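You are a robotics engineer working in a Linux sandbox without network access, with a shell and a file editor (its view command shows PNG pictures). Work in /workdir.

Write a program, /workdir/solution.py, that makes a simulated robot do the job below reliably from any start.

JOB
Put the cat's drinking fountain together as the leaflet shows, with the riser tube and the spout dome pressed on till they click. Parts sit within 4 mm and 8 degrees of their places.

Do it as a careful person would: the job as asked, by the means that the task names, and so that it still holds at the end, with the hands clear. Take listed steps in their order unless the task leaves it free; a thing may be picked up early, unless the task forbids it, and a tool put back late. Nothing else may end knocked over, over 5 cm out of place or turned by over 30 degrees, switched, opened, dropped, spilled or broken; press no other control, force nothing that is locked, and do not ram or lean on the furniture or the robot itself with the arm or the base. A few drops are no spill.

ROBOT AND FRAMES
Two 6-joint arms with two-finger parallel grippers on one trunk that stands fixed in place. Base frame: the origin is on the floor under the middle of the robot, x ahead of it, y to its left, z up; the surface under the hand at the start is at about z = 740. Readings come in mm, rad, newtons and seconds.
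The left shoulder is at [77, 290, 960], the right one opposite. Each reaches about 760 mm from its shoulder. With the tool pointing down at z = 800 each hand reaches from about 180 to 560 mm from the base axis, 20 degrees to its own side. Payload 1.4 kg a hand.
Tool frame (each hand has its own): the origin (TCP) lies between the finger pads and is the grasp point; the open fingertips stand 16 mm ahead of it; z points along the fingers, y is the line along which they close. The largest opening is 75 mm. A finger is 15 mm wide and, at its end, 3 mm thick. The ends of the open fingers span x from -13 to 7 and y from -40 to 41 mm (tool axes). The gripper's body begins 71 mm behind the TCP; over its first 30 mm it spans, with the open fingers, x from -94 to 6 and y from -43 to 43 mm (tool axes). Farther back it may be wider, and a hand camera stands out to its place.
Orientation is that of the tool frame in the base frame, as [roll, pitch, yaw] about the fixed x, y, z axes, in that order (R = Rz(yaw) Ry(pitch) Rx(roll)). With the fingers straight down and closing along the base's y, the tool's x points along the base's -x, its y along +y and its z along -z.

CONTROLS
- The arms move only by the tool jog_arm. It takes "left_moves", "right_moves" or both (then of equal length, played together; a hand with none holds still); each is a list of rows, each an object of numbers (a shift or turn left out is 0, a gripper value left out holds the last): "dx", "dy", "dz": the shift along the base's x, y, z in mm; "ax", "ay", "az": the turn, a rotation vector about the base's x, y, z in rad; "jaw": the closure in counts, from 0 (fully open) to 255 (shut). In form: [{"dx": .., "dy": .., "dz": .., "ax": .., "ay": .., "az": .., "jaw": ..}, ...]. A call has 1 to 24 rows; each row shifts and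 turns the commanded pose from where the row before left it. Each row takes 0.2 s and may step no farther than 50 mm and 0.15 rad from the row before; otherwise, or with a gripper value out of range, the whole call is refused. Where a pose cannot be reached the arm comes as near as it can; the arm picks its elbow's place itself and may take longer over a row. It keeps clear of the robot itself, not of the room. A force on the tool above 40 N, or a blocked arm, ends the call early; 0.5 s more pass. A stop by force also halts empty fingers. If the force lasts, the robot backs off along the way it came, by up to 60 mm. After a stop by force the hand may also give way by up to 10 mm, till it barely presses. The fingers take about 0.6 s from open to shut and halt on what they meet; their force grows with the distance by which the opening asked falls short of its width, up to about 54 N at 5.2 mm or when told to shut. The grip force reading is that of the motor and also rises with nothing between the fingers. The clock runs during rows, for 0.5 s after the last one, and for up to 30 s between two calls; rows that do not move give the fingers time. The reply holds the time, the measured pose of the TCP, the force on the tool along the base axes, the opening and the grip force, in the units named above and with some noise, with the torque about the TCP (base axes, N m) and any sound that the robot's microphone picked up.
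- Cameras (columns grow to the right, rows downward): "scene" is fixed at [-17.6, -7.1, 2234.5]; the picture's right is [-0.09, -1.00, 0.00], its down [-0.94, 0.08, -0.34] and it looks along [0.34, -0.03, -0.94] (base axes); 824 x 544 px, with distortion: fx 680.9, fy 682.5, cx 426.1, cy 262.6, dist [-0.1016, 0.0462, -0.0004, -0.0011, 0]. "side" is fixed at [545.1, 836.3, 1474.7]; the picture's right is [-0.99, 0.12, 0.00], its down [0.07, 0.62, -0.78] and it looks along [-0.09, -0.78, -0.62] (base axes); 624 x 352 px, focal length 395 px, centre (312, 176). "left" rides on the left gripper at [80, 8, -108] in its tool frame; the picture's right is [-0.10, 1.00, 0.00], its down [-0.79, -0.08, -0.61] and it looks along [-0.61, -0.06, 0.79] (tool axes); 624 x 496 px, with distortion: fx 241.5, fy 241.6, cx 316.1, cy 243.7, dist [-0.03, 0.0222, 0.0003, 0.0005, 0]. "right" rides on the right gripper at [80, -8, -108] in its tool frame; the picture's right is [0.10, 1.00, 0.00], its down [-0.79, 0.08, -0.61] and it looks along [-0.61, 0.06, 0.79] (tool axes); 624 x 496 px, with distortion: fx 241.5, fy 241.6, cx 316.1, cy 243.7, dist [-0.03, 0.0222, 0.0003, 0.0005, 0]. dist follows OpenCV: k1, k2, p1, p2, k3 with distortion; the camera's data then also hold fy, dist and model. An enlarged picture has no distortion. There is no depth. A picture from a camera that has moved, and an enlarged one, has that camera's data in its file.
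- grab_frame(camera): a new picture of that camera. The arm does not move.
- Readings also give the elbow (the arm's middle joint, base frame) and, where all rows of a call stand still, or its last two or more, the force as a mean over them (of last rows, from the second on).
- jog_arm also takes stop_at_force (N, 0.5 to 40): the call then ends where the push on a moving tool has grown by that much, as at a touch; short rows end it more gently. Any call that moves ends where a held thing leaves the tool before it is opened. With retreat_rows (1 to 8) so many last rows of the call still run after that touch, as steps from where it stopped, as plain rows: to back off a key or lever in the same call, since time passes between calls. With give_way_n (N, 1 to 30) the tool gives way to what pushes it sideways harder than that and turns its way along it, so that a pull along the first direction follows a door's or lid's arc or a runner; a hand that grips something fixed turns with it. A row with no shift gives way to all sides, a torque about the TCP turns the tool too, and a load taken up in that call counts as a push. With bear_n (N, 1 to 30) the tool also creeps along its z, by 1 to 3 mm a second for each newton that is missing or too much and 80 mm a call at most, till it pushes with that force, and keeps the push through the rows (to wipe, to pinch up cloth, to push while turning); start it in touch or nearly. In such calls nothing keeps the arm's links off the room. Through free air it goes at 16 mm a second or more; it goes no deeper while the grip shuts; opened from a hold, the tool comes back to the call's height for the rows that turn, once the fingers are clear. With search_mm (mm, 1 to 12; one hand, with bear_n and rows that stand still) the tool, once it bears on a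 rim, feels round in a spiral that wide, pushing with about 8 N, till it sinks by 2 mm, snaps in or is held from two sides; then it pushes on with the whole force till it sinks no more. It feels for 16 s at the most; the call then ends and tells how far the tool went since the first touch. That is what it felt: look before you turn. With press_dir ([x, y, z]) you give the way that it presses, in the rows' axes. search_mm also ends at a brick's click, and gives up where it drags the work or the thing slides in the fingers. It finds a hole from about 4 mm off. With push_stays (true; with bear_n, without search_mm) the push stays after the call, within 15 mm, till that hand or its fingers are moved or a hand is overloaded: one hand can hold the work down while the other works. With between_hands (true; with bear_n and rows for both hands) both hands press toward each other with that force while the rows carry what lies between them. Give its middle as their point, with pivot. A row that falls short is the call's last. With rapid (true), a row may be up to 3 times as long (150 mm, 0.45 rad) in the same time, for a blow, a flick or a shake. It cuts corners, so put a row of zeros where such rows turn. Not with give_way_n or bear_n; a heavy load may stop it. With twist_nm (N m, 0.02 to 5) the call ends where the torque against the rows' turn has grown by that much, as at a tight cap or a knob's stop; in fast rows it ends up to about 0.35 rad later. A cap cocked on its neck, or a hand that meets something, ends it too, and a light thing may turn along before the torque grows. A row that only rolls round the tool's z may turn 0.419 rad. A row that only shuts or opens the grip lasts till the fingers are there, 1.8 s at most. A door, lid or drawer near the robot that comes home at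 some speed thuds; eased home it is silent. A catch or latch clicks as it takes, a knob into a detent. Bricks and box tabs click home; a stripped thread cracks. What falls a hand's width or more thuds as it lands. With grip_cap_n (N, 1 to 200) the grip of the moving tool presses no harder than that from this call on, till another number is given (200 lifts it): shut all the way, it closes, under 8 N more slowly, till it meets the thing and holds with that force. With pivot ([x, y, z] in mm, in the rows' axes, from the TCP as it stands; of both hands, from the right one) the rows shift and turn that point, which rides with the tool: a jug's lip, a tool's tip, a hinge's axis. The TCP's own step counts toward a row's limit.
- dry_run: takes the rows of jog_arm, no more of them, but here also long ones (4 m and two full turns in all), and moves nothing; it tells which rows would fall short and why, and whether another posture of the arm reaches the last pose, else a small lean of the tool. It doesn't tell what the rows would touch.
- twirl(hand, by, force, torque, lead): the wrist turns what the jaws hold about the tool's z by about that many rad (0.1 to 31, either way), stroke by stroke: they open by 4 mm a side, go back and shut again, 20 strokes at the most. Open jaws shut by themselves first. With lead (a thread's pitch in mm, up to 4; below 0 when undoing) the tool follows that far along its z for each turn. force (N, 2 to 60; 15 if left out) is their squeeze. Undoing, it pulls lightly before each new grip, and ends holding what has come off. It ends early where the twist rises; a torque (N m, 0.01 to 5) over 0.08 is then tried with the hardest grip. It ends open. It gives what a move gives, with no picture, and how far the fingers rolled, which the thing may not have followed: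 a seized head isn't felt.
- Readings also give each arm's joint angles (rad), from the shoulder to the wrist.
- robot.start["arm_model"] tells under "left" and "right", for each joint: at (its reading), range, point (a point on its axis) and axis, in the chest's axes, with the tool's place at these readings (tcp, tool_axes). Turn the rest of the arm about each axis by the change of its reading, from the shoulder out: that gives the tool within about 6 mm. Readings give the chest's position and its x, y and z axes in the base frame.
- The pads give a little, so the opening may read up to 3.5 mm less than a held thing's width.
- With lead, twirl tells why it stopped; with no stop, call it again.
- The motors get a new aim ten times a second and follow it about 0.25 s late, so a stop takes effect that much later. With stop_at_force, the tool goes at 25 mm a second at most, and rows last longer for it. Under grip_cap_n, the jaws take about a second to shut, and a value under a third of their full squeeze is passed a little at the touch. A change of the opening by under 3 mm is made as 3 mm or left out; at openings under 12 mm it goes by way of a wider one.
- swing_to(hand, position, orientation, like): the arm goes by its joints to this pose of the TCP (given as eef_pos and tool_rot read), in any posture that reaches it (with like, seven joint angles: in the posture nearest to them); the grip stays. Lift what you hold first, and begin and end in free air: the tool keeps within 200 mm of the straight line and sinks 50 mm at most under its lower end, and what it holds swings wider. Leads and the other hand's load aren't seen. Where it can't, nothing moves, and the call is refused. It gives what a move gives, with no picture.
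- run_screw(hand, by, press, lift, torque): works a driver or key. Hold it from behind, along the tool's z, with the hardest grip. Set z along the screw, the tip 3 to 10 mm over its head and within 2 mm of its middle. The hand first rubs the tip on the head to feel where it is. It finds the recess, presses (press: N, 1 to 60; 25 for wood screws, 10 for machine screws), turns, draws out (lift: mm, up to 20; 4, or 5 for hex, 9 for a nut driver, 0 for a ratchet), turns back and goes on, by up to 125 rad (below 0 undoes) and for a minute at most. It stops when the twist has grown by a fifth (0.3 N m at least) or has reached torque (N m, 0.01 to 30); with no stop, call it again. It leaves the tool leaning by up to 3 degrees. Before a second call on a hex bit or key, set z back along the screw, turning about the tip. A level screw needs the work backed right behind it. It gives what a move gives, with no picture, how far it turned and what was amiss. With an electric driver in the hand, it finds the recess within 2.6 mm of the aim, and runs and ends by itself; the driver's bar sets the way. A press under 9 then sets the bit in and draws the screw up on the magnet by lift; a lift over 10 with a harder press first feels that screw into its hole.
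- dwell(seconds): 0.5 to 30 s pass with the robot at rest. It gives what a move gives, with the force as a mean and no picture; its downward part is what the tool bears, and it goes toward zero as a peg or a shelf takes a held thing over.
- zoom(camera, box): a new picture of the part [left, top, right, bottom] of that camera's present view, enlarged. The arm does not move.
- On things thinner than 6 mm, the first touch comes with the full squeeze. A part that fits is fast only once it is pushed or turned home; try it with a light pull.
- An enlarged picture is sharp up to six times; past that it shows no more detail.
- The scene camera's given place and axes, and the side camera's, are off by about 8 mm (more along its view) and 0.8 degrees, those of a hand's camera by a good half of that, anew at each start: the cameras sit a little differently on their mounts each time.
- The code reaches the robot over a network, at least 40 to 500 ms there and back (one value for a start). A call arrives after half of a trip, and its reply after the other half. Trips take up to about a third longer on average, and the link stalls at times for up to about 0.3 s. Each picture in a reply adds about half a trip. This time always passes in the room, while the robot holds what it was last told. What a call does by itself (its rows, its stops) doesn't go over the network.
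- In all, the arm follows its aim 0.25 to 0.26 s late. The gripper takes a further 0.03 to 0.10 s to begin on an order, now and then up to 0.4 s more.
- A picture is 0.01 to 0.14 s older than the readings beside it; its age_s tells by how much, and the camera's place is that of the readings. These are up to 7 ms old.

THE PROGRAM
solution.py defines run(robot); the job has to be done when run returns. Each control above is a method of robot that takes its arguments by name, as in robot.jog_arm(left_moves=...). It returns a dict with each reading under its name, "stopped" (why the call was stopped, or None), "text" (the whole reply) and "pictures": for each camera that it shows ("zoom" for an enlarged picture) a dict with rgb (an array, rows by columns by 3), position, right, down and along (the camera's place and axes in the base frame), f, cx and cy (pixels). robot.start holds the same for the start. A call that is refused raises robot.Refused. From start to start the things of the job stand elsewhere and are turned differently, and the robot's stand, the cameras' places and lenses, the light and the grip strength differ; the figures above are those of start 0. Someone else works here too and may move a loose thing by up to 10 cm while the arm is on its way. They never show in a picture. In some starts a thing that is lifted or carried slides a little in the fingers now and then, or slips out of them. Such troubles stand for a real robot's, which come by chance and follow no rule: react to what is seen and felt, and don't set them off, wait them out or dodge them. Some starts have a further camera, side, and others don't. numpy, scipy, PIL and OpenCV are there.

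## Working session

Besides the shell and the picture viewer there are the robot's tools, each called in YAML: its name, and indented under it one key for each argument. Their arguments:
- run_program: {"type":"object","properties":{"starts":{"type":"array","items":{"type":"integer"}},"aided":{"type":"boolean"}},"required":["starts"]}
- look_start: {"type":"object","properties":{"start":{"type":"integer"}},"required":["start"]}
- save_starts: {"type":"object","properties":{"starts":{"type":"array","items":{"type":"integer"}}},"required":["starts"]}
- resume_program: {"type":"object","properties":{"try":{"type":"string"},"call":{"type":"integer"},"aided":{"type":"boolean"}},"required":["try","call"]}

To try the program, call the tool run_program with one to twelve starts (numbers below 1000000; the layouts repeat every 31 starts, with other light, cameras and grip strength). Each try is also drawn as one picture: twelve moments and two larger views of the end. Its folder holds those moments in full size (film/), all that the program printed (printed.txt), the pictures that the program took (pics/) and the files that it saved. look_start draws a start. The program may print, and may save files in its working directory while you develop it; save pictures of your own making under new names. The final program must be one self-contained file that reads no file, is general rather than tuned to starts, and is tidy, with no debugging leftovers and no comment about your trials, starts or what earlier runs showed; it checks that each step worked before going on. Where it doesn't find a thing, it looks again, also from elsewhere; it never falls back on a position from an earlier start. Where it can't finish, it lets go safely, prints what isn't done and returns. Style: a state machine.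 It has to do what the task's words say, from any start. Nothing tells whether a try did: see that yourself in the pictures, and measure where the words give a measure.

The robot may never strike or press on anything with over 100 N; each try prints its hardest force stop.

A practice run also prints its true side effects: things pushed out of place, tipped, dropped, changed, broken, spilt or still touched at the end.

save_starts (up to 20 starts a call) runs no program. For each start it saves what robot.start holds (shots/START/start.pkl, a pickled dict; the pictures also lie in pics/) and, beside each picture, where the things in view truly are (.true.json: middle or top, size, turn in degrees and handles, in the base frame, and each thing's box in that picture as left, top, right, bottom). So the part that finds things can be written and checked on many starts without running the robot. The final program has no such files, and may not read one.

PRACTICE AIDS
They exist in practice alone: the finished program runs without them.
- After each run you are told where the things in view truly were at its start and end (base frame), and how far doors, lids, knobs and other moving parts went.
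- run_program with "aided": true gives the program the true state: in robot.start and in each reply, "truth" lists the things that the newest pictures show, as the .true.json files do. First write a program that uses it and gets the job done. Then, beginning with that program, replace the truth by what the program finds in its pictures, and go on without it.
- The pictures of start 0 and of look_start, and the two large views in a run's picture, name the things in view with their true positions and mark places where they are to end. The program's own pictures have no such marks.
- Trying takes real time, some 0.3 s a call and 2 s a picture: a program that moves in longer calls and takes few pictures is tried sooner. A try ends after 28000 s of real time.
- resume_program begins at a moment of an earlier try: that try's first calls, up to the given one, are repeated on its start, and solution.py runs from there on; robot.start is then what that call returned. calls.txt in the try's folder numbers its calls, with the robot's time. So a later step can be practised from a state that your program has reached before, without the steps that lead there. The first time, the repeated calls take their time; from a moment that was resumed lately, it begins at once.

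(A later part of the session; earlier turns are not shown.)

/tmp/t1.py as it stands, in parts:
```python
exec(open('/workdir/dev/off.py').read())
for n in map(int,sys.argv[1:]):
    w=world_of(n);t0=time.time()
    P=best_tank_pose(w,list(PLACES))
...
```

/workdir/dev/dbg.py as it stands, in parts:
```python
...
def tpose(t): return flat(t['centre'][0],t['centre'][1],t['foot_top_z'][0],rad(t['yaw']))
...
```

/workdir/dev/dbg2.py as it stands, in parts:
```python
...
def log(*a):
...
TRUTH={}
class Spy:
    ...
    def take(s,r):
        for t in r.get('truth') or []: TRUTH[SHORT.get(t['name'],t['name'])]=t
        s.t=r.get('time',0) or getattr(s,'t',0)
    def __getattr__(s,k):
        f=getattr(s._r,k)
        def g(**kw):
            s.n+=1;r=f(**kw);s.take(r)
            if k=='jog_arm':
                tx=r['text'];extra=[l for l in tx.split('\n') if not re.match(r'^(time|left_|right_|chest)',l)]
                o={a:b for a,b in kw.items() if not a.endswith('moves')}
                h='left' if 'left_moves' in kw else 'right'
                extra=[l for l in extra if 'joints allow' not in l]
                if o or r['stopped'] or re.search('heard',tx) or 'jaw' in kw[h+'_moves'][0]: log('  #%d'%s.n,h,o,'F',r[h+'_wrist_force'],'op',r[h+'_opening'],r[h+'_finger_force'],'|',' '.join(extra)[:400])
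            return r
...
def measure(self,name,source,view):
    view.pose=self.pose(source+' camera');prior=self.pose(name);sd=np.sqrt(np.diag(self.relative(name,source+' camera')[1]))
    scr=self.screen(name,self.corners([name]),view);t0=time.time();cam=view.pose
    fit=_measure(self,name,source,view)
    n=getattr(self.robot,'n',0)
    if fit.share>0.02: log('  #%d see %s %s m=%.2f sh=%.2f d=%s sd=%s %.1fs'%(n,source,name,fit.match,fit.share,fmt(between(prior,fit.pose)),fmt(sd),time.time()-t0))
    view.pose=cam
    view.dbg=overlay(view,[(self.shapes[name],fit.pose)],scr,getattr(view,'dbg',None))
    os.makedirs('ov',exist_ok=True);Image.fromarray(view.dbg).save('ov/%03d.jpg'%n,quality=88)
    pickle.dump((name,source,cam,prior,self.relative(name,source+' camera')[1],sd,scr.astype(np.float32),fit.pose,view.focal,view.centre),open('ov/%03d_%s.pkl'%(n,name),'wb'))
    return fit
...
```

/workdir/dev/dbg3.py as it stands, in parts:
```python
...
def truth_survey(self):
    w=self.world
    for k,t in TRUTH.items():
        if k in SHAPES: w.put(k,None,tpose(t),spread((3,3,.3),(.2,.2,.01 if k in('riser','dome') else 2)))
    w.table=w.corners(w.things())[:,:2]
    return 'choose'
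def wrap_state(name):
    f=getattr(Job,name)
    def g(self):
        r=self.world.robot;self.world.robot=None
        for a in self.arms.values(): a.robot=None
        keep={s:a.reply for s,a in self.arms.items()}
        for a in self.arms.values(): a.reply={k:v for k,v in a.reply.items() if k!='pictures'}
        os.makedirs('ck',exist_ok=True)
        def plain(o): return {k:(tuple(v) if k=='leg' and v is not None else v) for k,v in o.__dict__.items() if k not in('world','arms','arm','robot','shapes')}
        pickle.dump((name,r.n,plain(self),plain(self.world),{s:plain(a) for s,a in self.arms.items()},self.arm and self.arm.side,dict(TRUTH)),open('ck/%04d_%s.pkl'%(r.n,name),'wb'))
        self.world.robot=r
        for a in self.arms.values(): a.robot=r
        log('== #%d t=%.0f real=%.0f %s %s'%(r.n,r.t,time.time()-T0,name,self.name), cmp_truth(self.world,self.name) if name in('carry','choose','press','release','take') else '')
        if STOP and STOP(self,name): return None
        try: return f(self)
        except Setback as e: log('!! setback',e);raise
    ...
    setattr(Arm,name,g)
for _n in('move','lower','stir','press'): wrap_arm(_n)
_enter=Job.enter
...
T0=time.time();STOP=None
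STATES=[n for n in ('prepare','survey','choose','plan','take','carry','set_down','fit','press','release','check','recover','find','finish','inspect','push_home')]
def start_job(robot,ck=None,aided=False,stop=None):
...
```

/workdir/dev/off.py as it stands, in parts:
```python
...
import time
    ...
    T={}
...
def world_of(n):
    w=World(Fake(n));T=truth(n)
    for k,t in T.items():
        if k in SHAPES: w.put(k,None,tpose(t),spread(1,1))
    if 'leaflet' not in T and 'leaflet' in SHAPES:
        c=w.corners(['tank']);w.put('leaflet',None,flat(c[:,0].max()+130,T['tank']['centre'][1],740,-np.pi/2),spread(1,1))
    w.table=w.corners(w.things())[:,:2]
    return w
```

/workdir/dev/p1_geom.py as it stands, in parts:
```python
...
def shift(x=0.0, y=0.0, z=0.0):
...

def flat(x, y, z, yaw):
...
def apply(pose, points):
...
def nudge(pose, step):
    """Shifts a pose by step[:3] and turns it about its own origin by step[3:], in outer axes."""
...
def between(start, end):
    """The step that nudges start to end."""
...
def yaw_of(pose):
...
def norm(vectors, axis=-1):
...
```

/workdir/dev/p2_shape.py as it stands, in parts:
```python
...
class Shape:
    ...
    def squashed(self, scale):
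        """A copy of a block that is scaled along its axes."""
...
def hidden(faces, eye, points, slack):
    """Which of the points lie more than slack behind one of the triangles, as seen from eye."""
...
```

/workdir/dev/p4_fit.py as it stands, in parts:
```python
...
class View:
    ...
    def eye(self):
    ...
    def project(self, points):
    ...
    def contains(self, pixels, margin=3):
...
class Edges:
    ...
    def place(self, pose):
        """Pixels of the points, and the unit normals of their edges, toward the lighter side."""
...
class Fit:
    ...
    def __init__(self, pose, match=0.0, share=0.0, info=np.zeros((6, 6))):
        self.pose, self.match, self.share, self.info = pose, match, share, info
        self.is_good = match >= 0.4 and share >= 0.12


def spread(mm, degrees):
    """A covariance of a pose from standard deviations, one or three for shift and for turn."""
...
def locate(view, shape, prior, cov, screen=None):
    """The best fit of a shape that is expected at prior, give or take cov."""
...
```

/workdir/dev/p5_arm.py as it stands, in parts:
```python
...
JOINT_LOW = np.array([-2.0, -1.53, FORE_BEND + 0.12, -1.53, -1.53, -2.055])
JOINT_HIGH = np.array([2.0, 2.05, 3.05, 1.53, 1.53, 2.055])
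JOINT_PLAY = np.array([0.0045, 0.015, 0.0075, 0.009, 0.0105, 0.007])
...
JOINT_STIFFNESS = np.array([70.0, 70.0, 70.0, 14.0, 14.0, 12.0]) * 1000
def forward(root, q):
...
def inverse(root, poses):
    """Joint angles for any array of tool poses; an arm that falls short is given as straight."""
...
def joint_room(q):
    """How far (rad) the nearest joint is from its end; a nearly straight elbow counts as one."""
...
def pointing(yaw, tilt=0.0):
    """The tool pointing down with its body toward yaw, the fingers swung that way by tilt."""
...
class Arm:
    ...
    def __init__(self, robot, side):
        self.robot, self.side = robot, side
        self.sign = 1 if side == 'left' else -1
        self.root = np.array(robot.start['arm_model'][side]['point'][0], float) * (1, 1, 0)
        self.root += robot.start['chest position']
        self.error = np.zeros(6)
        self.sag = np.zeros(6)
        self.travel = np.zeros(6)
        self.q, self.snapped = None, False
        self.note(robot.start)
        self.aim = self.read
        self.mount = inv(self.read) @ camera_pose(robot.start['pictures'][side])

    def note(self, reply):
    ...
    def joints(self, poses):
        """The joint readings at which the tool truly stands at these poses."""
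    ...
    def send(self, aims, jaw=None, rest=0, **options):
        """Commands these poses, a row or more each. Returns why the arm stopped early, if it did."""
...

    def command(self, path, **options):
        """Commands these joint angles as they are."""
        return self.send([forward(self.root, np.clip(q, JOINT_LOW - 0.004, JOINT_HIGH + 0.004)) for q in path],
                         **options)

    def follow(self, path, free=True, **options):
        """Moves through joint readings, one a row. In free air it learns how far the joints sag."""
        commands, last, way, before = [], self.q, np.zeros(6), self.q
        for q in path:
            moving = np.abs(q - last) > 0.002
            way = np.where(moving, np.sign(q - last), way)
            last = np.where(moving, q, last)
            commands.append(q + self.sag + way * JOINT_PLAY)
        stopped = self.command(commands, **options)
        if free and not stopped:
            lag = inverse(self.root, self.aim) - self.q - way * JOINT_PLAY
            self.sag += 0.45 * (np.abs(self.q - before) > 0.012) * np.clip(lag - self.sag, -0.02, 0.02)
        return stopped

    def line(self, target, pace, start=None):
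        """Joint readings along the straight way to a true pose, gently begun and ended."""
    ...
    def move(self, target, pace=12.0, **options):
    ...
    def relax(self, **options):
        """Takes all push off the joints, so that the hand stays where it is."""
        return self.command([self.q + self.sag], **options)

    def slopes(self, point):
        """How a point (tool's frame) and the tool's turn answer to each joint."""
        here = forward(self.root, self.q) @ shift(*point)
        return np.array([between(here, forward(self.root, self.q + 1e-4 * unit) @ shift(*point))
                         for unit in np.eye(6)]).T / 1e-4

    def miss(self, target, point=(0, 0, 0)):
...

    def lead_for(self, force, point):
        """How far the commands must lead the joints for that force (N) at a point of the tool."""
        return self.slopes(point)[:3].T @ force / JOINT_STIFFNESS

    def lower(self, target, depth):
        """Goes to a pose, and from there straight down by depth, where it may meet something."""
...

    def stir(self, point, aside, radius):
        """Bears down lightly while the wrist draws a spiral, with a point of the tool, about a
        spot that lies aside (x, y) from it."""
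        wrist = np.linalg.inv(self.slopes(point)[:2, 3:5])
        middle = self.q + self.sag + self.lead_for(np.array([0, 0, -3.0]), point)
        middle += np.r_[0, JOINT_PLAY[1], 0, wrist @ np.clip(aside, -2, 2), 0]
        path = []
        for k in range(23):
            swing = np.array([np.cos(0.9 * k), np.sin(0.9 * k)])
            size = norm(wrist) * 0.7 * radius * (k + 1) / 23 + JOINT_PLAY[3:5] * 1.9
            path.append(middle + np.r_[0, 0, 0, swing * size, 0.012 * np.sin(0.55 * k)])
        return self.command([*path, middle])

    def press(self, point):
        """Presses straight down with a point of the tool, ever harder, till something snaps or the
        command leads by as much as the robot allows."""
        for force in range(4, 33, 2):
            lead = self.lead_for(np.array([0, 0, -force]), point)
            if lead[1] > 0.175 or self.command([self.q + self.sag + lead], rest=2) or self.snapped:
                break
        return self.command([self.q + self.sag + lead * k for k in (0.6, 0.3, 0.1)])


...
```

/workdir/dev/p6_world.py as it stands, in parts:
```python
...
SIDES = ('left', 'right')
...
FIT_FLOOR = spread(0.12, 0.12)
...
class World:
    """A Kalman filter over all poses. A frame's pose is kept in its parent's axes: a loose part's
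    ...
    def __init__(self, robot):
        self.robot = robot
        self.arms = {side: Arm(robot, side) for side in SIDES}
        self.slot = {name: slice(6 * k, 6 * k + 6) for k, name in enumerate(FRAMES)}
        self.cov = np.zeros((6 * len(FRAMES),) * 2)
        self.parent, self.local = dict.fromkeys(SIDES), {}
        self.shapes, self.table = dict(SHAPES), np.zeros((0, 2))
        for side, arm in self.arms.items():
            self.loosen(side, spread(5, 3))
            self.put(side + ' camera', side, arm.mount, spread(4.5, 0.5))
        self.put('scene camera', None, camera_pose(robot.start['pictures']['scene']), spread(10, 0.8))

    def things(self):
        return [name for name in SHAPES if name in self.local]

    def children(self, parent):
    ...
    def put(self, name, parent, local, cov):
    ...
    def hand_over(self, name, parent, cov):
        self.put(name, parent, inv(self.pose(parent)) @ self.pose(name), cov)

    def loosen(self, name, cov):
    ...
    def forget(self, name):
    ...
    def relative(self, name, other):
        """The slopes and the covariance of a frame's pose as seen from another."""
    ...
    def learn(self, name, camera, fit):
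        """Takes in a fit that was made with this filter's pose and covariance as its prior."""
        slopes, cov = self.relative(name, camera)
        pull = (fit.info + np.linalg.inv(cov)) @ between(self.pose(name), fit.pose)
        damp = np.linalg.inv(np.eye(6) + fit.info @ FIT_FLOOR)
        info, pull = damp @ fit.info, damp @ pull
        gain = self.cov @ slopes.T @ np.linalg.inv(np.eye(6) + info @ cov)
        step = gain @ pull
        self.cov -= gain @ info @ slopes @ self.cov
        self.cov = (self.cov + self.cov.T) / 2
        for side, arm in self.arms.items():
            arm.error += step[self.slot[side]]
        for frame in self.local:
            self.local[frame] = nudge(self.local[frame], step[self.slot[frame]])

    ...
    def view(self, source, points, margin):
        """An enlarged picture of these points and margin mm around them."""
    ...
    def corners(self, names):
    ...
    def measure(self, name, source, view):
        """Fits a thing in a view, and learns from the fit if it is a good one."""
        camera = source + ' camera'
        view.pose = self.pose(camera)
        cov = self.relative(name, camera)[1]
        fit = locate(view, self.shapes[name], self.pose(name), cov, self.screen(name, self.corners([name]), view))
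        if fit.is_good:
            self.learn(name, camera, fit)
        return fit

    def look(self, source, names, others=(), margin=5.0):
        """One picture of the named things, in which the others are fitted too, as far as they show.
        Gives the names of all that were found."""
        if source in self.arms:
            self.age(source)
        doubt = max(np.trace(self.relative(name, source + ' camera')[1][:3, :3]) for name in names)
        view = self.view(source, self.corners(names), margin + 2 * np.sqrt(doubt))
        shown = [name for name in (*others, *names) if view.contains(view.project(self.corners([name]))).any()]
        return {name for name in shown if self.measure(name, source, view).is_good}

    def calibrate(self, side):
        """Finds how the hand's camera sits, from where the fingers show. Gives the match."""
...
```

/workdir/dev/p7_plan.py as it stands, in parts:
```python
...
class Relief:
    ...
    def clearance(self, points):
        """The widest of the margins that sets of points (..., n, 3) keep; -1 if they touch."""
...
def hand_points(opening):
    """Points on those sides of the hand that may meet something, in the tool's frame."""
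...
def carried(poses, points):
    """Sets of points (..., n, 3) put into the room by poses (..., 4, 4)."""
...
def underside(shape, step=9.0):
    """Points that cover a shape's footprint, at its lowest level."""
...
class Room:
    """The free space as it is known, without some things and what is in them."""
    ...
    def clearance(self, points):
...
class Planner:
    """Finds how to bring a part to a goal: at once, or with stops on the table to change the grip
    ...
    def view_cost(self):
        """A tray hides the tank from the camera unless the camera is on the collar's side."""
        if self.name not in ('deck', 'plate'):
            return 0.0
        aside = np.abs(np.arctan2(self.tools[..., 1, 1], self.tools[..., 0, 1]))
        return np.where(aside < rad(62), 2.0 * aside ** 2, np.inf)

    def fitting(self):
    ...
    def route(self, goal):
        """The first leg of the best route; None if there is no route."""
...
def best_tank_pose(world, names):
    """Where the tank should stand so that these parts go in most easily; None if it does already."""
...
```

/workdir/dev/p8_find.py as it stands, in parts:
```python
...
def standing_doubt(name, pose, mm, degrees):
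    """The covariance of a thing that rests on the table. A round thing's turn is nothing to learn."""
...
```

```bash
cd /workdir/dev && python - <<'EOF'
import re
def sub(f,a,b,c=1):
    s=open(f).read(); assert a in s,(f,a); open(f,'w').write(s.replace(a,b,c))
# ---- arm
f='p5_arm.py'
sub(f,"        self.q, self.snapped = None, False\n","        self.q, self.snapped, self.aim_is_sure = None, False, True\n        self.load = (0.0, np.zeros(3))\n")
sub(f,"                self.aim = self.read\n                return self.reply['stopped']","                self.aim, self.aim_is_sure = self.read, False\n                return self.reply['stopped']")
sub(f,"""    def command(self, path, **options):
        \"\"\"Commands these joint angles as they are.\"\"\"
        return self.send([forward(self.root, np.clip(q, JOINT_LOW - 0.004, JOINT_HIGH + 0.004)) for q in path],
                         **options)
""","""    def command(self, path, **options):
        \"\"\"Commands these joint angles, with the lead that the sag and the load call for.\"\"\"
        path = [np.clip(q + self.bias(q), JOINT_LOW - 0.004, JOINT_HIGH + 0.004) for q in path]
        return self.send([forward(self.root, q) for q in path], **options)

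    def bias(self, q):
        weight, point = self.load
        return self.sag + (self.lead_for((0, 0, weight), point, q) if weight else 0)

    def renew_aim(self):
        \"\"\"After a stop the commanded pose is known only roughly: this sets it anew, in free air.\"\"\"
        aim = forward(self.root, self.q + self.bias(self.q))
        try:
            self.note(self.robot.swing_to(hand=self.side, position=aim[:3, 3].tolist(),
                                          orientation=Rotation.from_matrix(aim[:3, :3]).as_euler('xyz').tolist(),
                                          like=list(self.reply[self.side + '_joint angles'])))
        except self.robot.Refused:
            return
        self.aim, self.aim_is_sure = aim, not self.reply['stopped']
""")
sub(f,"commands.append(q + self.sag + way * JOINT_PLAY)","commands.append(q + way * JOINT_PLAY)")
sub(f,"""        if free and not stopped:
            lag = inverse(self.root, self.aim) - self.q - way * JOINT_PLAY
            self.sag += 0.45 * (np.abs(self.q - before) > 0.012) * np.clip(lag - self.sag, -0.02, 0.02)
""","""        if free and not stopped and self.aim_is_sure:
            lag = inverse(self.root, self.aim) - self.q - way * JOINT_PLAY - self.bias(self.q)
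            self.sag += 0.45 * (np.abs(self.q - before) > 0.012) * np.clip(lag, -0.02, 0.02)
""")
sub(f,"return self.command([self.q + self.sag], **options)","return self.command([self.q], **options)")
sub(f,"""    def slopes(self, point):
        \"\"\"How a point (tool's frame) and the tool's turn answer to each joint.\"\"\"
        here = forward(self.root, self.q) @ shift(*point)
        return np.array([between(here, forward(self.root, self.q + 1e-4 * unit) @ shift(*point))
                         for unit in np.eye(6)]).T / 1e-4
""","""    def slopes(self, point, q):
        \"\"\"How a point (tool's frame) answers to each joint.\"\"\"
        places = [apply(forward(self.root, q + step), point) for step in np.eye(7, 6) * 1e-4]
        return (np.array(places[:6]) - places[6]).T / 1e-4
""")
sub(f,"""    def lead_for(self, force, point):
        \"\"\"How far the commands must lead the joints for that force (N) at a point of the tool.\"\"\"
        return self.slopes(point)[:3].T @ force / JOINT_STIFFNESS
""","""    def lead_for(self, force, point, q):
        \"\"\"How far the commands must lead the joints for that force (N) at a point of the tool.\"\"\"
        return self.slopes(point, q).T @ force / JOINT_STIFFNESS
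""")
sub(f,"""    def stir(self, point, aside, radius):
        \"\"\"Bears down lightly while the wrist draws a spiral, with a point of the tool, about a
        spot that lies aside (x, y) from it.\"\"\"
        wrist = np.linalg.inv(self.slopes(point)[:2, 3:5])
        middle = self.q + self.sag + self.lead_for(np.array([0, 0, -3.0]), point)
""","""    def stir(self, point, aside, radius):
        \"\"\"Bears down lightly while the wrist draws a spiral, with a point of the tool, about a
        spot that lies aside (x, y) from it.\"\"\"
        wrist = np.linalg.inv(self.slopes(point, self.q)[:2, 3:5])
        middle = self.q + self.lead_for((0, 0, -3.0), point, self.q)
""")
sub(f,"""    def press(self, point):""","""    def wriggle(self, target, angle):
        \"\"\"Bears down toward a pose while it turns to and fro about the upright, ever wider.\"\"\"
        turns = [angle * (k + 4) / 26 * np.sin(0.7 * k) for k in range(23)] + [0]
        return self.follow(self.joints(np.array([nudge(target, np.r_[np.zeros(5), a]) for a in turns])), free=False)

    def press(self, point):""")
sub(f,"""            lead = self.lead_for(np.array([0, 0, -force]), point)
            if lead[1] > 0.175 or self.command([self.q + self.sag + lead], rest=2) or self.snapped:
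                break
        return self.command([self.q + self.sag + lead * k for k in (0.6, 0.3, 0.1)])""","""            lead = self.lead_for((0, 0, -force), point, self.q)
            if lead[1] > 0.175 or self.command([self.q + lead], rest=2) or self.snapped:
                break
        return self.command([self.q + lead * k for k in (0.6, 0.3, 0.1)])""")
# ---- world
f='p6_world.py'
sub(f,"""        self.put(name, parent, inv(self.pose(parent)) @ self.pose(name), cov)
""","""        \"\"\"Gives a thing another parent, where it is; it may move by cov as it changes over.\"\"\"
        change = np.eye(len(self.cov))
        change[self.slot[name]] = np.kron(np.eye(2), self.pose(parent)[:3, :3].T) @ self.relative(name, parent)[0]
        self.cov = change @ self.cov @ change.T
        self.parent[name], self.local[name] = parent, inv(self.pose(parent)) @ self.pose(name)
        self.loosen(name, cov)
""")
sub(f,"""        slopes, cov = self.relative(name, camera)
        pull = (fit.info + np.linalg.inv(cov)) @ between(self.pose(name), fit.pose)
        damp = np.linalg.inv(np.eye(6) + fit.info @ FIT_FLOOR)
        info, pull = damp @ fit.info, damp @ pull
""","""        pull = (fit.info + np.linalg.inv(self.relative(name, camera)[1])) @ between(self.pose(name), fit.pose)
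        damp = np.linalg.inv(np.eye(6) + fit.info @ FIT_FLOOR)
        self.update(name, camera, damp @ fit.info, damp @ pull)

    def settle(self, name):
        \"\"\"Takes in that a thing stands upright on the table.\"\"\"
        pose = self.pose(name)
        info = np.linalg.inv(spread((1e4, 1e4, 0.3), (0.2, 0.2, 1e4)))
        self.update(name, None, info, info @ between(pose, flat(*pose[:2, 3], TABLE, yaw_of(pose))))

    def update(self, name, other, info, pull):
        slopes, cov = self.relative(name, other)
""")
sub(f,"""        \"\"\"Fits a thing in a view, and learns from the fit if it is a good one.\"\"\"
        camera = source + ' camera'
        view.pose = self.pose(camera)
        cov = self.relative(name, camera)[1]
        fit = locate(view, self.shapes[name], self.pose(name), cov, self.screen(name, self.corners([name]), view))
        if fit.is_good:
""","""        \"\"\"Fits a thing in a view, and learns from the fit if it is a good one. A poor fit is tried
        again as if the thing had been nudged.\"\"\"
        camera = source + ' camera'
        view.pose = self.pose(camera)
        screen = self.screen(name, self.corners([name]), view)
        fit = locate(view, self.shapes[name], self.pose(name), self.relative(name, camera)[1], screen)
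        if fit.match < 0.5 and fit.share > 0.2:
            before = self.cov.copy()
            self.loosen(name, spread(4, 5) if self.parent[name] else standing_doubt(name, self.pose(name), 10, 8))
            other = locate(view, self.shapes[name], self.pose(name), self.relative(name, camera)[1], screen)
            if other.match > max(fit.match + 0.12, 0.45):
                fit = other
            else:
                self.cov = before
        if fit.is_good:
""")
sub(f,"""        Gives the names of all that were found.\"\"\"""","""        Gives the fits by name.\"\"\"""")
sub(f,"""        shown = [name for name in (*others, *names) if view.contains(view.project(self.corners([name]))).any()]
        return {name for name in shown if self.measure(name, source, view).is_good}
""","""        shown = [name for name in others if name not in names and view.contains(view.project(self.corners([name]))).any()]
        return {name: self.measure(name, source, view) for name in (*shown, *names)}
""")
f='p4_fit.py'
sub(f,"        self.is_good = match >= 0.4 and share >= 0.12\n","        self.is_good = match >= 0.4 and share >= 0.12\n        self.is_gone = match < 0.4 and share >= 0.35\n")
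# ---- plan
f='p7_plan.py'
sub(f,"""        \"\"\"A tray hides the tank from the camera unless the camera is on the collar's side.\"\"\"
        if self.name not in ('deck', 'plate'):
            return 0.0
        aside = np.abs(np.arctan2(self.tools[..., 1, 1], self.tools[..., 0, 1]))
        return np.where(aside < rad(62), 2.0 * aside ** 2, np.inf)
""","""        \"\"\"A cost for a poor view of the part as it goes in. The tank's wall may hide the part, and a
        tray hides the tank unless the camera is on the collar's side.\"\"\"
        if self.name in ('deck', 'plate'):
            aside = np.abs(np.arctan2(self.tools[..., 1, 1], self.tools[..., 0, 1]))
            return np.where(aside < rad(62), 2.0 * aside ** 2, np.inf)
        if self.name == 'tank':
            return 0.0
        points = apply(PLACES[self.name], SHAPES[self.name].points[::5])
        eyes = carried(PLACES[self.name] @ self.tools, self.world.local['left camera'][None, :3, 3]).reshape(-1, 3)
        shares = [hidden(SHAPES['tank'].faces, eye, points, 8).mean() for eye in eyes]
        return 5.0 * np.reshape(shares, self.tools.shape[:2]) ** 2
""")
EOF
grep -n "joint angles" -r /workdir/dev/*.py | head -3; python - <<'EOF'
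import pickle
s=pickle.load(open('/workdir/shots/0/start.pkl','rb'));print([k for k in s])
EOF
```

```text
/workdir/dev/bundle.py:59:            tcp=np.array(l['read'][l['cam']+'_eef_pos']);print('  ',l['cam'],'tcp err',apply(E,tcp)-tcp,'rot',deg(between(np.eye(4),E)[3:]),l['read'][l['cam']+'_joint angles'])
/workdir/dev/kin.py:24:    q=r[s+'_joint angles'];g=1 if s=='right' else -1
/workdir/dev/p5_arm.py:126:        """Commands these joint angles, with the lead that the sag and the load call for."""
['stopped', 'text', 'time', 'left_eef_pos', 'left_tool_rot', 'left_wrist_force', 'left_torque', 'left_opening', 'left_finger_force', 'left_joint angles', 'left_elbow', 'right_eef_pos', 'right_tool_rot', 'right_wrist_force', 'right_torque', 'right_opening', 'right_finger_force', 'right_joint angles', 'right_elbow', 'chest position', 'chest axes', 'pictures', 'arm_model']
```

```bash
cd /workdir/dev && python - <<'EOF'
def sub(f,a,b,c=1):
    s=open(f).read(); assert a in s,(f,a); open(f,'w').write(s.replace(a,b,c))
f='p6_world.py'
sub(f,'''    def settle(self, name):
        """Takes in that a thing stands upright on the table."""
        pose = self.pose(name)
        info = np.linalg.inv(spread((1e4, 1e4, 0.3), (0.2, 0.2, 1e4)))
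        self.update(name, None, info, info @ between(pose, flat(*pose[:2, 3], TABLE, yaw_of(pose))))
''','''    def settle(self, name, pose, cov):
        """Takes in that a thing rests at a pose, as its parent sees it, give or take cov."""
        info = np.linalg.inv(cov)
        self.update(name, self.parent[name], info, info @ between(self.pose(name), pose))
''')
sub(f,'''        return [name for name in SHAPES if name in self.local]
''','''        """The things whose places are known."""
        return [name for name in SHAPES if name in self.local and (self.parent[name] != 'tank' or 'tank' in self.local)]
''')
sub(f,"self.shapes, self.table = dict(SHAPES), np.zeros((0, 2))","self.shapes, self.table = dict(SHAPES), np.array([(300.0, -200), (300, 200), (500, 0)])")
EOF
cat > p9_job.py <<'EOF'
# ---------------------------------------------------------------- the job

# How high above its place each part meets the openings that it has to pass.
ENTRIES = {'pump': (9.5,), 'foam': (9.5,), 'cover': (9.5,), 'riser': (12,), 'deck': (68, 31),
           'filter': (5.3,), 'plate': (43, 6), 'dome': (14,)}
TRAYS = ('deck', 'plate')
PRESSED = ('riser', 'dome')
WEIGHTS = {'tank': 2.4, 'deck': 0.7, 'plate': 0.7, 'pump': 0.6}
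MOST_TRIES = 10
MOST_SETBACKS = 25


class Setback(Exception):
    """Something went otherwise than planned."""


class Job:
    """The state machine. Each state is a method that returns the name of the next state."""

    def __init__(self, robot):
        self.world = World(robot)
        self.arms = self.world.arms
        self.fitted, self.tries, self.doubted = [], collections.Counter(), set(SHAPES)
        self.name = self.goal = self.leg = self.arm = self.place = None
        self.tank_is_set = False

    def run(self, state='prepare'):
        setbacks = 0
        while state:
            try:
                state = getattr(self, state)()
            except Setback as setback:
                print(f'{self.name}: {setback}')
                setbacks += 1
                state = 'recover' if setbacks < MOST_SETBACKS else 'finish'

    # ------------------------------------------------------------ moves

    def guard(self, stopped):
        if stopped:
            raise Setback(stopped)

    def travel(self, arm, target, **options):
        """Takes a hand, with what it holds, round all things to a pose."""
        if not arm.aim_is_sure:
            arm.renew_aim()
        held = self.world.children(arm.side)
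        points = [hand_points(max(arm.opening, options.get('jaw', 0)))]
        points += [apply(self.world.local[name], underside(SHAPES[name])) for name in held]
        path = Room(self.world, held).way(arm, target, np.concatenate(points))
        if path is None:
            raise Setback('no clear way')
        for name in held:
            self.world.loosen(name, spread(1.5, 3))
        self.guard(arm.follow(path, **options))

    def park(self, arm):
        pose = shift(235, arm.sign * 385, 1020) @ pointing(arm.sign * 0.5)
        if norm(arm.miss(pose)[:3]) > 40:
            self.travel(arm, pose)

    def rise(self, height):
        """Lifts the working hand straight up, as far as it reaches."""
        arm = self.arm
        targets = [shift(0, 0, height * k) @ arm.pose for k in (1, 0.8, 0.6, 0.4, 0.2)]
        self.guard(arm.move(next((pose for pose in targets if joint_room(arm.joints(pose)) > 0), targets[-1])))

    def let_go(self):
        self.arm.load = (0.0, np.zeros(3))
        self.arm.relax()
        self.arm.send([], jaw=min(max(self.leg.width, self.arm.opening) + OPEN_TO_LEAVE, WIDEST), rest=2)
        self.world.shapes[self.name] = SHAPES[self.name]

    # ------------------------------------------------------------ the part at hand

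    @property
    def is_held(self):
        return self.name in self.world.things() and self.world.parent[self.name] in SIDES

    @property
    def guide(self):
        """The point of the part that has to be right at an opening."""
        return (0, AXIS_Y, 0) if self.name in TRAYS else (0, 0, 0)

    def tool_for(self, pose, above=0.0):
        return shift(0, 0, above) @ pose @ inv(self.world.local[self.name])

    def seat(self):
        """Where the part belongs, by what is known of the tank and of what guides the part."""
        world = self.world
        seat = world.pose('tank') @ self.place
        if self.name == 'riser':
            axis = apply(world.pose('pump'), (0, 8, 40))
        elif self.name in (*TRAYS, 'dome'):
            axis = apply(world.pose('riser'), (0, 0, 85))
        else:
            return seat
        return shift(*(axis - apply(seat, self.guide))[:2]) @ seat

    def height(self):
        """How high the part's highest lower corner stands above its place."""
        corners = apply(self.world.pose(self.name), underside(SHAPES[self.name], 999))
        return apply(inv(self.seat()), corners)[:, 2].max()

    def look(self, margin=5.0, others=()):
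        """Looks at the part, and at others as far as they show, with the working hand's camera."""
        if self.is_held:
            self.world.loosen(self.name, spread(0.3, 0.5))
        fits = self.world.look(self.arm.side, [self.name], others, margin)
        gone = {name for name, fit in fits.items() if name not in self.fitted and fit.share > 0.35
                and fit.match < (0.4 if name == self.name else 0.2)}
        if gone:
            self.doubted |= gone
            raise Setback('not where expected: ' + ', '.join(sorted(gone)))
        return fits[self.name].is_good

    def look_at_work(self, margin=30):
        self.world.loosen('tank', spread((0.4, 0.4, 0), (0, 0, 0.3)))
        return self.look(margin, ['tank', *self.fitted])

    def look_around(self):
        return self.look(90, [name for name in self.world.things() if name != 'leaflet'])

    # ------------------------------------------------------------ states

    def prepare(self):
        for side, arm in self.arms.items():
            for opening in (WIDEST, 30):
                arm.send([], jaw=opening, rest=3)
                self.world.calibrate(side)
        return 'survey'

    def survey(self):
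        return 'finish'

    def choose(self):
        left = [name for name in PLACES if name not in self.fitted]
        if self.is_held:
            return 'plan'
        if not left:
            return 'finish'
        pose = None if self.tank_is_set else best_tank_pose(self.world, left)
        self.tank_is_set = pose is None
        self.name, self.goal = (left[0], None) if pose is None else ('tank', pose)
        return 'plan'

    def plan(self):
        self.tries[self.name] += 1
        if self.tries[self.name] > MOST_TRIES:
            return 'finish'
        goal = self.world.pose('tank') @ PLACES[self.name] if self.goal is None else self.goal
        leg = Planner(self.world, self.name).route(goal)
        if leg is None:
            return 'finish'
        self.leg, self.arm = leg, self.arms[leg.side]
        self.place = inv(self.world.pose('tank')) @ leg.target
        return 'carry' if self.is_held else 'approach'

    def approach(self):
        """Brings the open hand over the part, and sees whether all stands as planned."""
        world, arm, name, leg = self.world, self.arm, self.name, self.leg
        for other in self.arms.values():
            if other is not arm:
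                self.park(other)
        opening = min(leg.width + OPEN_TO_TAKE, WIDEST)
        top = apply(world.pose(name), SHAPES[name].corners)[:, 2].max()
        above = top + TIP - (world.pose(name) @ leg.take)[2, 3]
        self.travel(arm, shift(0, 0, above + 35) @ world.pose(name) @ leg.take, jaw=opening)
        self.look_around()
        tool = world.pose(name) @ leg.take
        if Room(world, [name]).clearance(apply(tool, hand_points(opening))) < 1 or joint_room(arm.joints(tool)) < 0.02:
            return 'plan'
        self.guard(arm.move(shift(0, 0, above + 8) @ tool, 8))
        return 'take'

    def take(self):
        world, arm, name, leg = self.world, self.arm, self.name, self.leg
        if not self.look():
            raise Setback('hidden from the hand')
        self.guard(arm.move(world.pose(name) @ leg.take, 8))
        if arm.miss(world.pose(name) @ leg.take)[2] < -5:
            raise Setback('the fingers met something')
        self.guard(arm.relax(jaw=0.8 * leg.width if name == 'foam' else 0, rest=5))
        if name == 'foam':
            world.shapes[name] = SHAPES[name].squashed(1 + np.abs(leg.grip[:3, 1]) * (arm.opening / leg.width - 1))
        elif abs(arm.opening - leg.width + 1) > 4.5:
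            raise Setback('the grip is wrong')
        local = inv(arm.pose) @ world.pose(name) @ leg.take @ inv(leg.grip)
        world.put(name, arm.side, shift(0, inv(leg.grip)[1, 3] - local[1, 3]) @ local, spread((2, 1.5, 2), 3))
        arm.load = WEIGHTS.get(name, 0.0), apply(world.local[name], SHAPES[name].corners.mean(0))
        self.rise(35)
        self.look()
        return 'carry'

    def carry(self):
        if self.goal is None and self.leg.final:
            above = max(ENTRIES[self.name][0] + 25, 100 - self.place[2, 3])
            self.travel(self.arm, self.tool_for(self.seat(), above))
            self.look_at_work(120)
            return 'fit'
        self.travel(self.arm, self.tool_for(self.leg.target, 25))
        return 'set_down'

    def set_down(self):
        world, arm, name = self.world, self.arm, self.name
        self.look_around()
        for depth in (0, 9, 18, 27):
            target = self.tool_for(self.leg.target, -depth)
            self.guard(arm.move(target, 6, free=False))
            if depth and arm.miss(target)[2] < -4.5:
                break
        self.let_go()
        world.hand_over(name, None, spread((1.5, 1.5, 2), 2))
        pose = world.pose(name)
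        world.settle(name, flat(*pose[:2, 3], TABLE, yaw_of(pose)), spread((999, 999, 0.3), (0.2, 0.2, 999)))
        self.rise(50)
        self.look_around()
        if self.leg.final:
            self.tank_is_set = True
            return 'choose'
        return 'plan'

    def fit(self):
        self.arm.snapped = False
        for entry in ENTRIES[self.name]:
            if not any(self.enter(entry) for _ in range(4)):
                raise Setback('does not go in')
        if self.name in PRESSED:
            return 'press'
        self.guard(self.arm.move(self.tool_for(self.seat(), -6), 5, free=False))
        return 'release'

    def enter(self, entry):
        """Lines the part up over an opening and lowers it. Says whether it went in."""
        arm, is_threaded = self.arm, entry != ENTRIES[self.name][0]
        for _ in range(4):
            self.guard(arm.move(self.tool_for(self.seat(), entry + 7), 8, free=not is_threaded))
            self.look_at_work()
            point = apply(self.world.local[self.name], self.guide)
            miss = arm.miss(self.tool_for(self.seat(), entry + 7), point)
            if norm(miss[:2]) < 2.5 and norm(miss[3:]) < rad(1.5):
                break
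        self.guard(arm.lower(self.tool_for(self.seat(), entry + 2), 12))
        for is_seeking in (False, True):
            if is_seeking and is_threaded:
                self.guard(arm.wriggle(self.tool_for(self.seat(), entry - 10), rad(2.5)))
            elif is_seeking:
                self.guard(arm.stir(point, arm.miss(self.tool_for(self.seat()), point)[:2], 3))
            self.look_at_work()
            if self.height() < entry - 3:
                return True
        self.guard(arm.move(self.tool_for(self.seat(), entry + 14), 8, free=False))
        return False

    def press(self):
        self.guard(self.arm.press(self.world.local[self.name][:3, 3]))
        if not self.arm.snapped:
            raise Setback('no click')
        return 'release'

    def release(self):
        self.let_go()
        self.world.hand_over(self.name, 'tank', spread(1.2, 1.5))
        self.rise(max(TABLE + 135 - self.arm.pose[2, 3], 40))
        return 'check'

    def check(self):
        """Sees whether the part sits in its place; if not, it is taken again."""
        if not self.look_at_work(60):
            raise Setback('hidden in the tank')
        seat = self.seat()
        off = between(seat, self.world.pose(self.name))
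        if SYMMETRY.get(self.name) == 24:
            off[5] = 0
        if self.name not in PRESSED and (norm(off[:2]) > 3 or off[2] > 3 or norm(off[3:]) > rad(5)):
            print(f'{self.name}: not in its place yet')
            return 'plan'
        self.world.settle(self.name, seat, spread((1, 1, 0.4), (0.5, 0.5, 2)))
        self.fitted.append(self.name)
        return 'choose'

    def recover(self):
        """Gets the hand into free air, and finds out whether it still holds the part."""
        arm, name = self.arm, self.name
        if self.is_held and arm.opening > max(self.leg.width * 0.7, 1.2):
            self.rise(max(TABLE + 160 - arm.pose[2, 3], 20))
            self.world.loosen(name, spread(5, 8))
            if self.world.look(arm.side, [name])[name].is_good:
                self.doubted.discard(name)
                return 'survey'
        if self.is_held:
            self.world.forget(name)
        self.let_go()
        self.rise(max(TABLE + 160 - arm.pose[2, 3], 20))
        self.doubted.add(name)
        return 'survey'

    def finish(self):
        return None
EOF
python - <<'EOF'
def sub(f,a,b,c=1):
    s=open(f).read(); assert a in s,(f,a); open(f,'w').write(s.replace(a,b,c))
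f='/workdir/dev/p4_fit.py'
sub(f,"        self.is_gone = match < 0.4 and share >= 0.35\n","")
f='/workdir/dev/dbg3.py'
sub(f,'''    w=self.world
    for k,t in TRUTH.items():
        if k in SHAPES: w.put(k,None,tpose(t),spread((3,3,.3),(.2,.2,.01 if k in('riser','dome') else 2)))
    w.table=w.corners(w.things())[:,:2]
    return 'choose'
''','''    w=self.world;first=len(self.doubted)==len(SHAPES)
    if not first and self.doubted:
        for a in self.arms.values(): self.park(a)
        w.robot.grab_frame(camera='scene')
    for k,t in TRUTH.items():
        if k in SHAPES and k in self.doubted:
            if not first: log('  truth',k,t)
            if t.get('tilt',0)>8 and k!='leaflet': return 'finish'
            w.put(k,None,tpose(t),spread((3,3,.3),(.2,.2,.01 if k in('riser','dome') else 2)))
    if first: w.table=w.corners(w.things())[:,:2]
    self.doubted=set()
    return 'choose'
''')
sub(f,"if name in('carry','choose','press','release','take') else ''","if name in('carry','choose','press','release','take','recover') else ''")
sub(f,"'prepare','survey',","'prepare','survey','approach',")
sub(f,"for _n in('move','lower','stir','press')","for _n in('move','lower','stir','press','wriggle')")
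f='/workdir/dev/dbg2.py'
sub(f,"        for t in r.get('truth') or []: TRUTH[SHORT.get(t['name'],t['name'])]=t\n","""        for t in r.get('truth') or []:
            k=SHORT.get(t['name'],t['name']);o=TRUTH.get(k)
            if o and o['foot_top_z'][0]<750 and t['foot_top_z'][0]<750 and (norm(np.subtract(o['centre'],t['centre']))>4 or abs(o['yaw']-t['yaw'])>4): log('  !! TRUTH moved',k,o['centre'],o['yaw'],'->',t['centre'],t['yaw'],'#%d'%s.n)
            TRUTH[k]=t
""")
sub(f,"if o or r['stopped'] or re.search('heard',tx) or 'jaw' in kw[h+'_moves'][0]:","if o or r['stopped'] or re.search('heard',tx) or ('jaw' in kw[h+'_moves'][0] and kw[h+'_moves'][0]['jaw']==255):")
sub(f,"if fit.share>0.02: log(","if fit.share>0.1: log(")
EOF
cd /workdir; sed -i "s/c=w.corners(\['tank'\]);w.put('leaflet',None,flat(c\[:,0\].max()+130,T\['tank'\]\['centre'\]\[1\],740,-np.pi\/2),spread(1,1))/x,y,a=LEAF.get(n,(860,50,-90));w.put('leaflet',None,flat(x,y,740,rad(a)),spread(1,1))/" dev/off.py; sed -i "2a LEAF={0:(862,21,-78),2:(850,263,-90),4:(862,240,-84),5:(847,193,-101),6:(801,197,-87),7:(835,239,-97),8:(802,-40,-86),10:(749,203,-86),12:(773,144,-99),14:(783,-63,-97),15:(877,6,-100),16:(795,20,-86),17:(839,60,-92),18:(714,-8,-81)}" dev/off.py; export OMP_NUM_THREADS=1; python /tmp/t1.py 9 18
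```

```text
9 tank (465,95|-31) -> (350,25|120) 2.9s
   tank    l w3 tilt0 room 0.62 0.31 0.1s
   pump    l w44 tilt0 room 0.75 0.57 0.2s
   foam    r w44 tilt12 room 0.26 0.49 0.2s
   cover   l w58 tilt12 room 0.31 0.24 0.1s
   riser   r w16 tilt12 room 0.35 0.53 0.2s
   deck    l w28 tilt0 room 0.23 0.48 0.1s
   filter  l w46 tilt0 room 0.35 0.40 0.1s
   plate   r w32 tilt12 room 0.41 0.55 0.1s
   dome    r w50 tilt12 room 0.38 0.50 0.2s
18 tank (418,46|-6) -> (325,-25|45) 3.4s
   tank    l w3 tilt12 room 0.56 0.37 0.1s
   pump    r w44 tilt12 room 0.47 0.57 0.2s
   foam    l w44 tilt12 room 0.72 0.54 0.1s
   cover   l w58 tilt0 room 0.19 0.44 0.1s
   riser   r w16 tilt12 room 0.39 0.59 0.1s
   deck    l w28 tilt12 room 0.26 0.63 0.1s
   filter  l w46 tilt0 room 0.57 0.41 0.1s
   plate   r w32 tilt0 room 0.34 0.50 0.1s
   dome    r w50 tilt12 room 0.55 0.57 0.2s
```

run_program:
  starts: [9,18]
  aided: true

```text
start 9: the program ran to its end; ended at 311 s after 175 calls; force stops 0; side effects: none; picture: runs/019_start9/film.png
truly, at the start (base frame, mm): fountain tank middle [465.0, 95.0, 782.0], turned -31.0 degrees; fountain pump middle [308.0, 273.0, 763.0], turned 126.0 degrees; foam block middle [232.0, -76.0, 755.0], turned 75.0 degrees; pump cover middle [442.0, 263.0, 760.0], turned 5.0 degrees; filter deck middle [354.0, 409.0, 752.0], turned -96.0 degrees; carbon filter middle [247.0, 141.0, 749.0], turned -148.0 degrees; drinking plate middle [496.0, -133.0, 754.0], turned -176.0 degrees; riser tube middle [234.0, -205.0, 790.0], turned -70.0 degrees; spout dome middle [342.0, -237.0, 757.0], turned -159.0 degrees; drying stand middle [247.0, -242.0, 753.0], turned -70.0 degrees; leaflet middle [705.0, 126.0, 873.0], turned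 -90.0 degrees
truly, at the end (base frame, mm): fountain tank middle [352.0, 21.0, 782.0], turned 120.0 degrees; fountain pump middle [328.0, 7.0, 767.0], turned 120.0 degrees; foam block middle [232.0, -76.0, 755.0], turned 75.0 degrees; pump cover middle [442.0, 263.0, 760.0], turned 5.0 degrees; filter deck middle [354.0, 409.0, 752.0], turned -96.0 degrees; carbon filter middle [247.0, 141.0, 749.0], turned -148.0 degrees; drinking plate middle [496.0, -133.0, 754.0], turned -176.0 degrees; riser tube middle [234.0, -205.0, 790.0], turned -70.0 degrees; spout dome middle [342.0, -237.0, 757.0], turned -159.0 degrees; drying stand middle [247.0, -242.0, 753.0], turned -70.0 degrees
pump: does not go in
foam: the fingers met something
foam: the fingers met something
foam: the fingers met something
foam: the fingers met something
foam: the fingers met something
foam: no clear way
foam: no clear way
end 175 calls ['pump']

start 18: the program ran to its end; ended at 818 s after 550 calls; force stops 0; side effects: cat riser is still touched; picture: runs/019_start18/film.png
truly, at the start (base frame, mm): fountain tank middle [418.0, 46.0, 782.0], turned -6.0 degrees; fountain pump middle [263.0, 89.0, 763.0], turned 64.0 degrees; foam block middle [401.0, 217.0, 755.0], turned -34.0 degrees; pump cover middle [507.0, 228.0, 760.0], turned -149.0 degrees; filter deck middle [420.0, 402.0, 752.0], turned -125.0 degrees; carbon filter middle [256.0, 244.0, 749.0], turned -164.0 degrees; drinking plate middle [450.0, -341.0, 754.0], turned -62.0 degrees; riser tube middle [256.0, -257.0, 790.0], turned -114.0 degrees; spout dome middle [414.0, -118.0, 757.0], turned 105.0 degrees; drying stand middle [240.0, -294.0, 753.0], turned -114.0 degrees
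truly, at the end (base frame, mm): fountain tank middle [327.0, -23.0, 782.0], turned 45.0 degrees; fountain pump middle [308.0, -3.0, 767.0], turned 45.0 degrees; foam block middle [331.0, -26.0, 759.0], turned -135.0 degrees; pump cover middle [317.0, -12.0, 764.0], turned 45.0 degrees; filter deck middle [420.0, 402.0, 752.0], turned -125.0 degrees; carbon filter middle [256.0, 244.0, 749.0], turned -164.0 degrees; drinking plate middle [450.0, -341.0, 754.0], turned -62.0 degrees; riser tube middle [312.0, -6.0, 869.0], turned 44.0 degrees; spout dome middle [414.0, -118.0, 757.0], turned 105.0 degrees; drying stand middle [239.0, -294.0, 753.0], turned -114.0 degrees; leaflet middle [714.0, -8.0, 873.0], turned -81.0 degrees
foam: stopped in row 5 (left hand): the held thing left the tool; the commanded pose is now the measured one
foam: not in its place yet
foam: not where expected: foam
foam: does not go in
foam: stopped in row 8 (right hand): the held thing left the tool; the commanded pose is now the measured one
foam: not where expected: foam
cover: does not go in
riser: no click
riser: no click
riser: no click
riser: no click
riser: no click
riser: no click
riser: no click
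riser: no click
riser: no click
riser: no click
end 550 calls ['pump', 'foam', 'cover']
```

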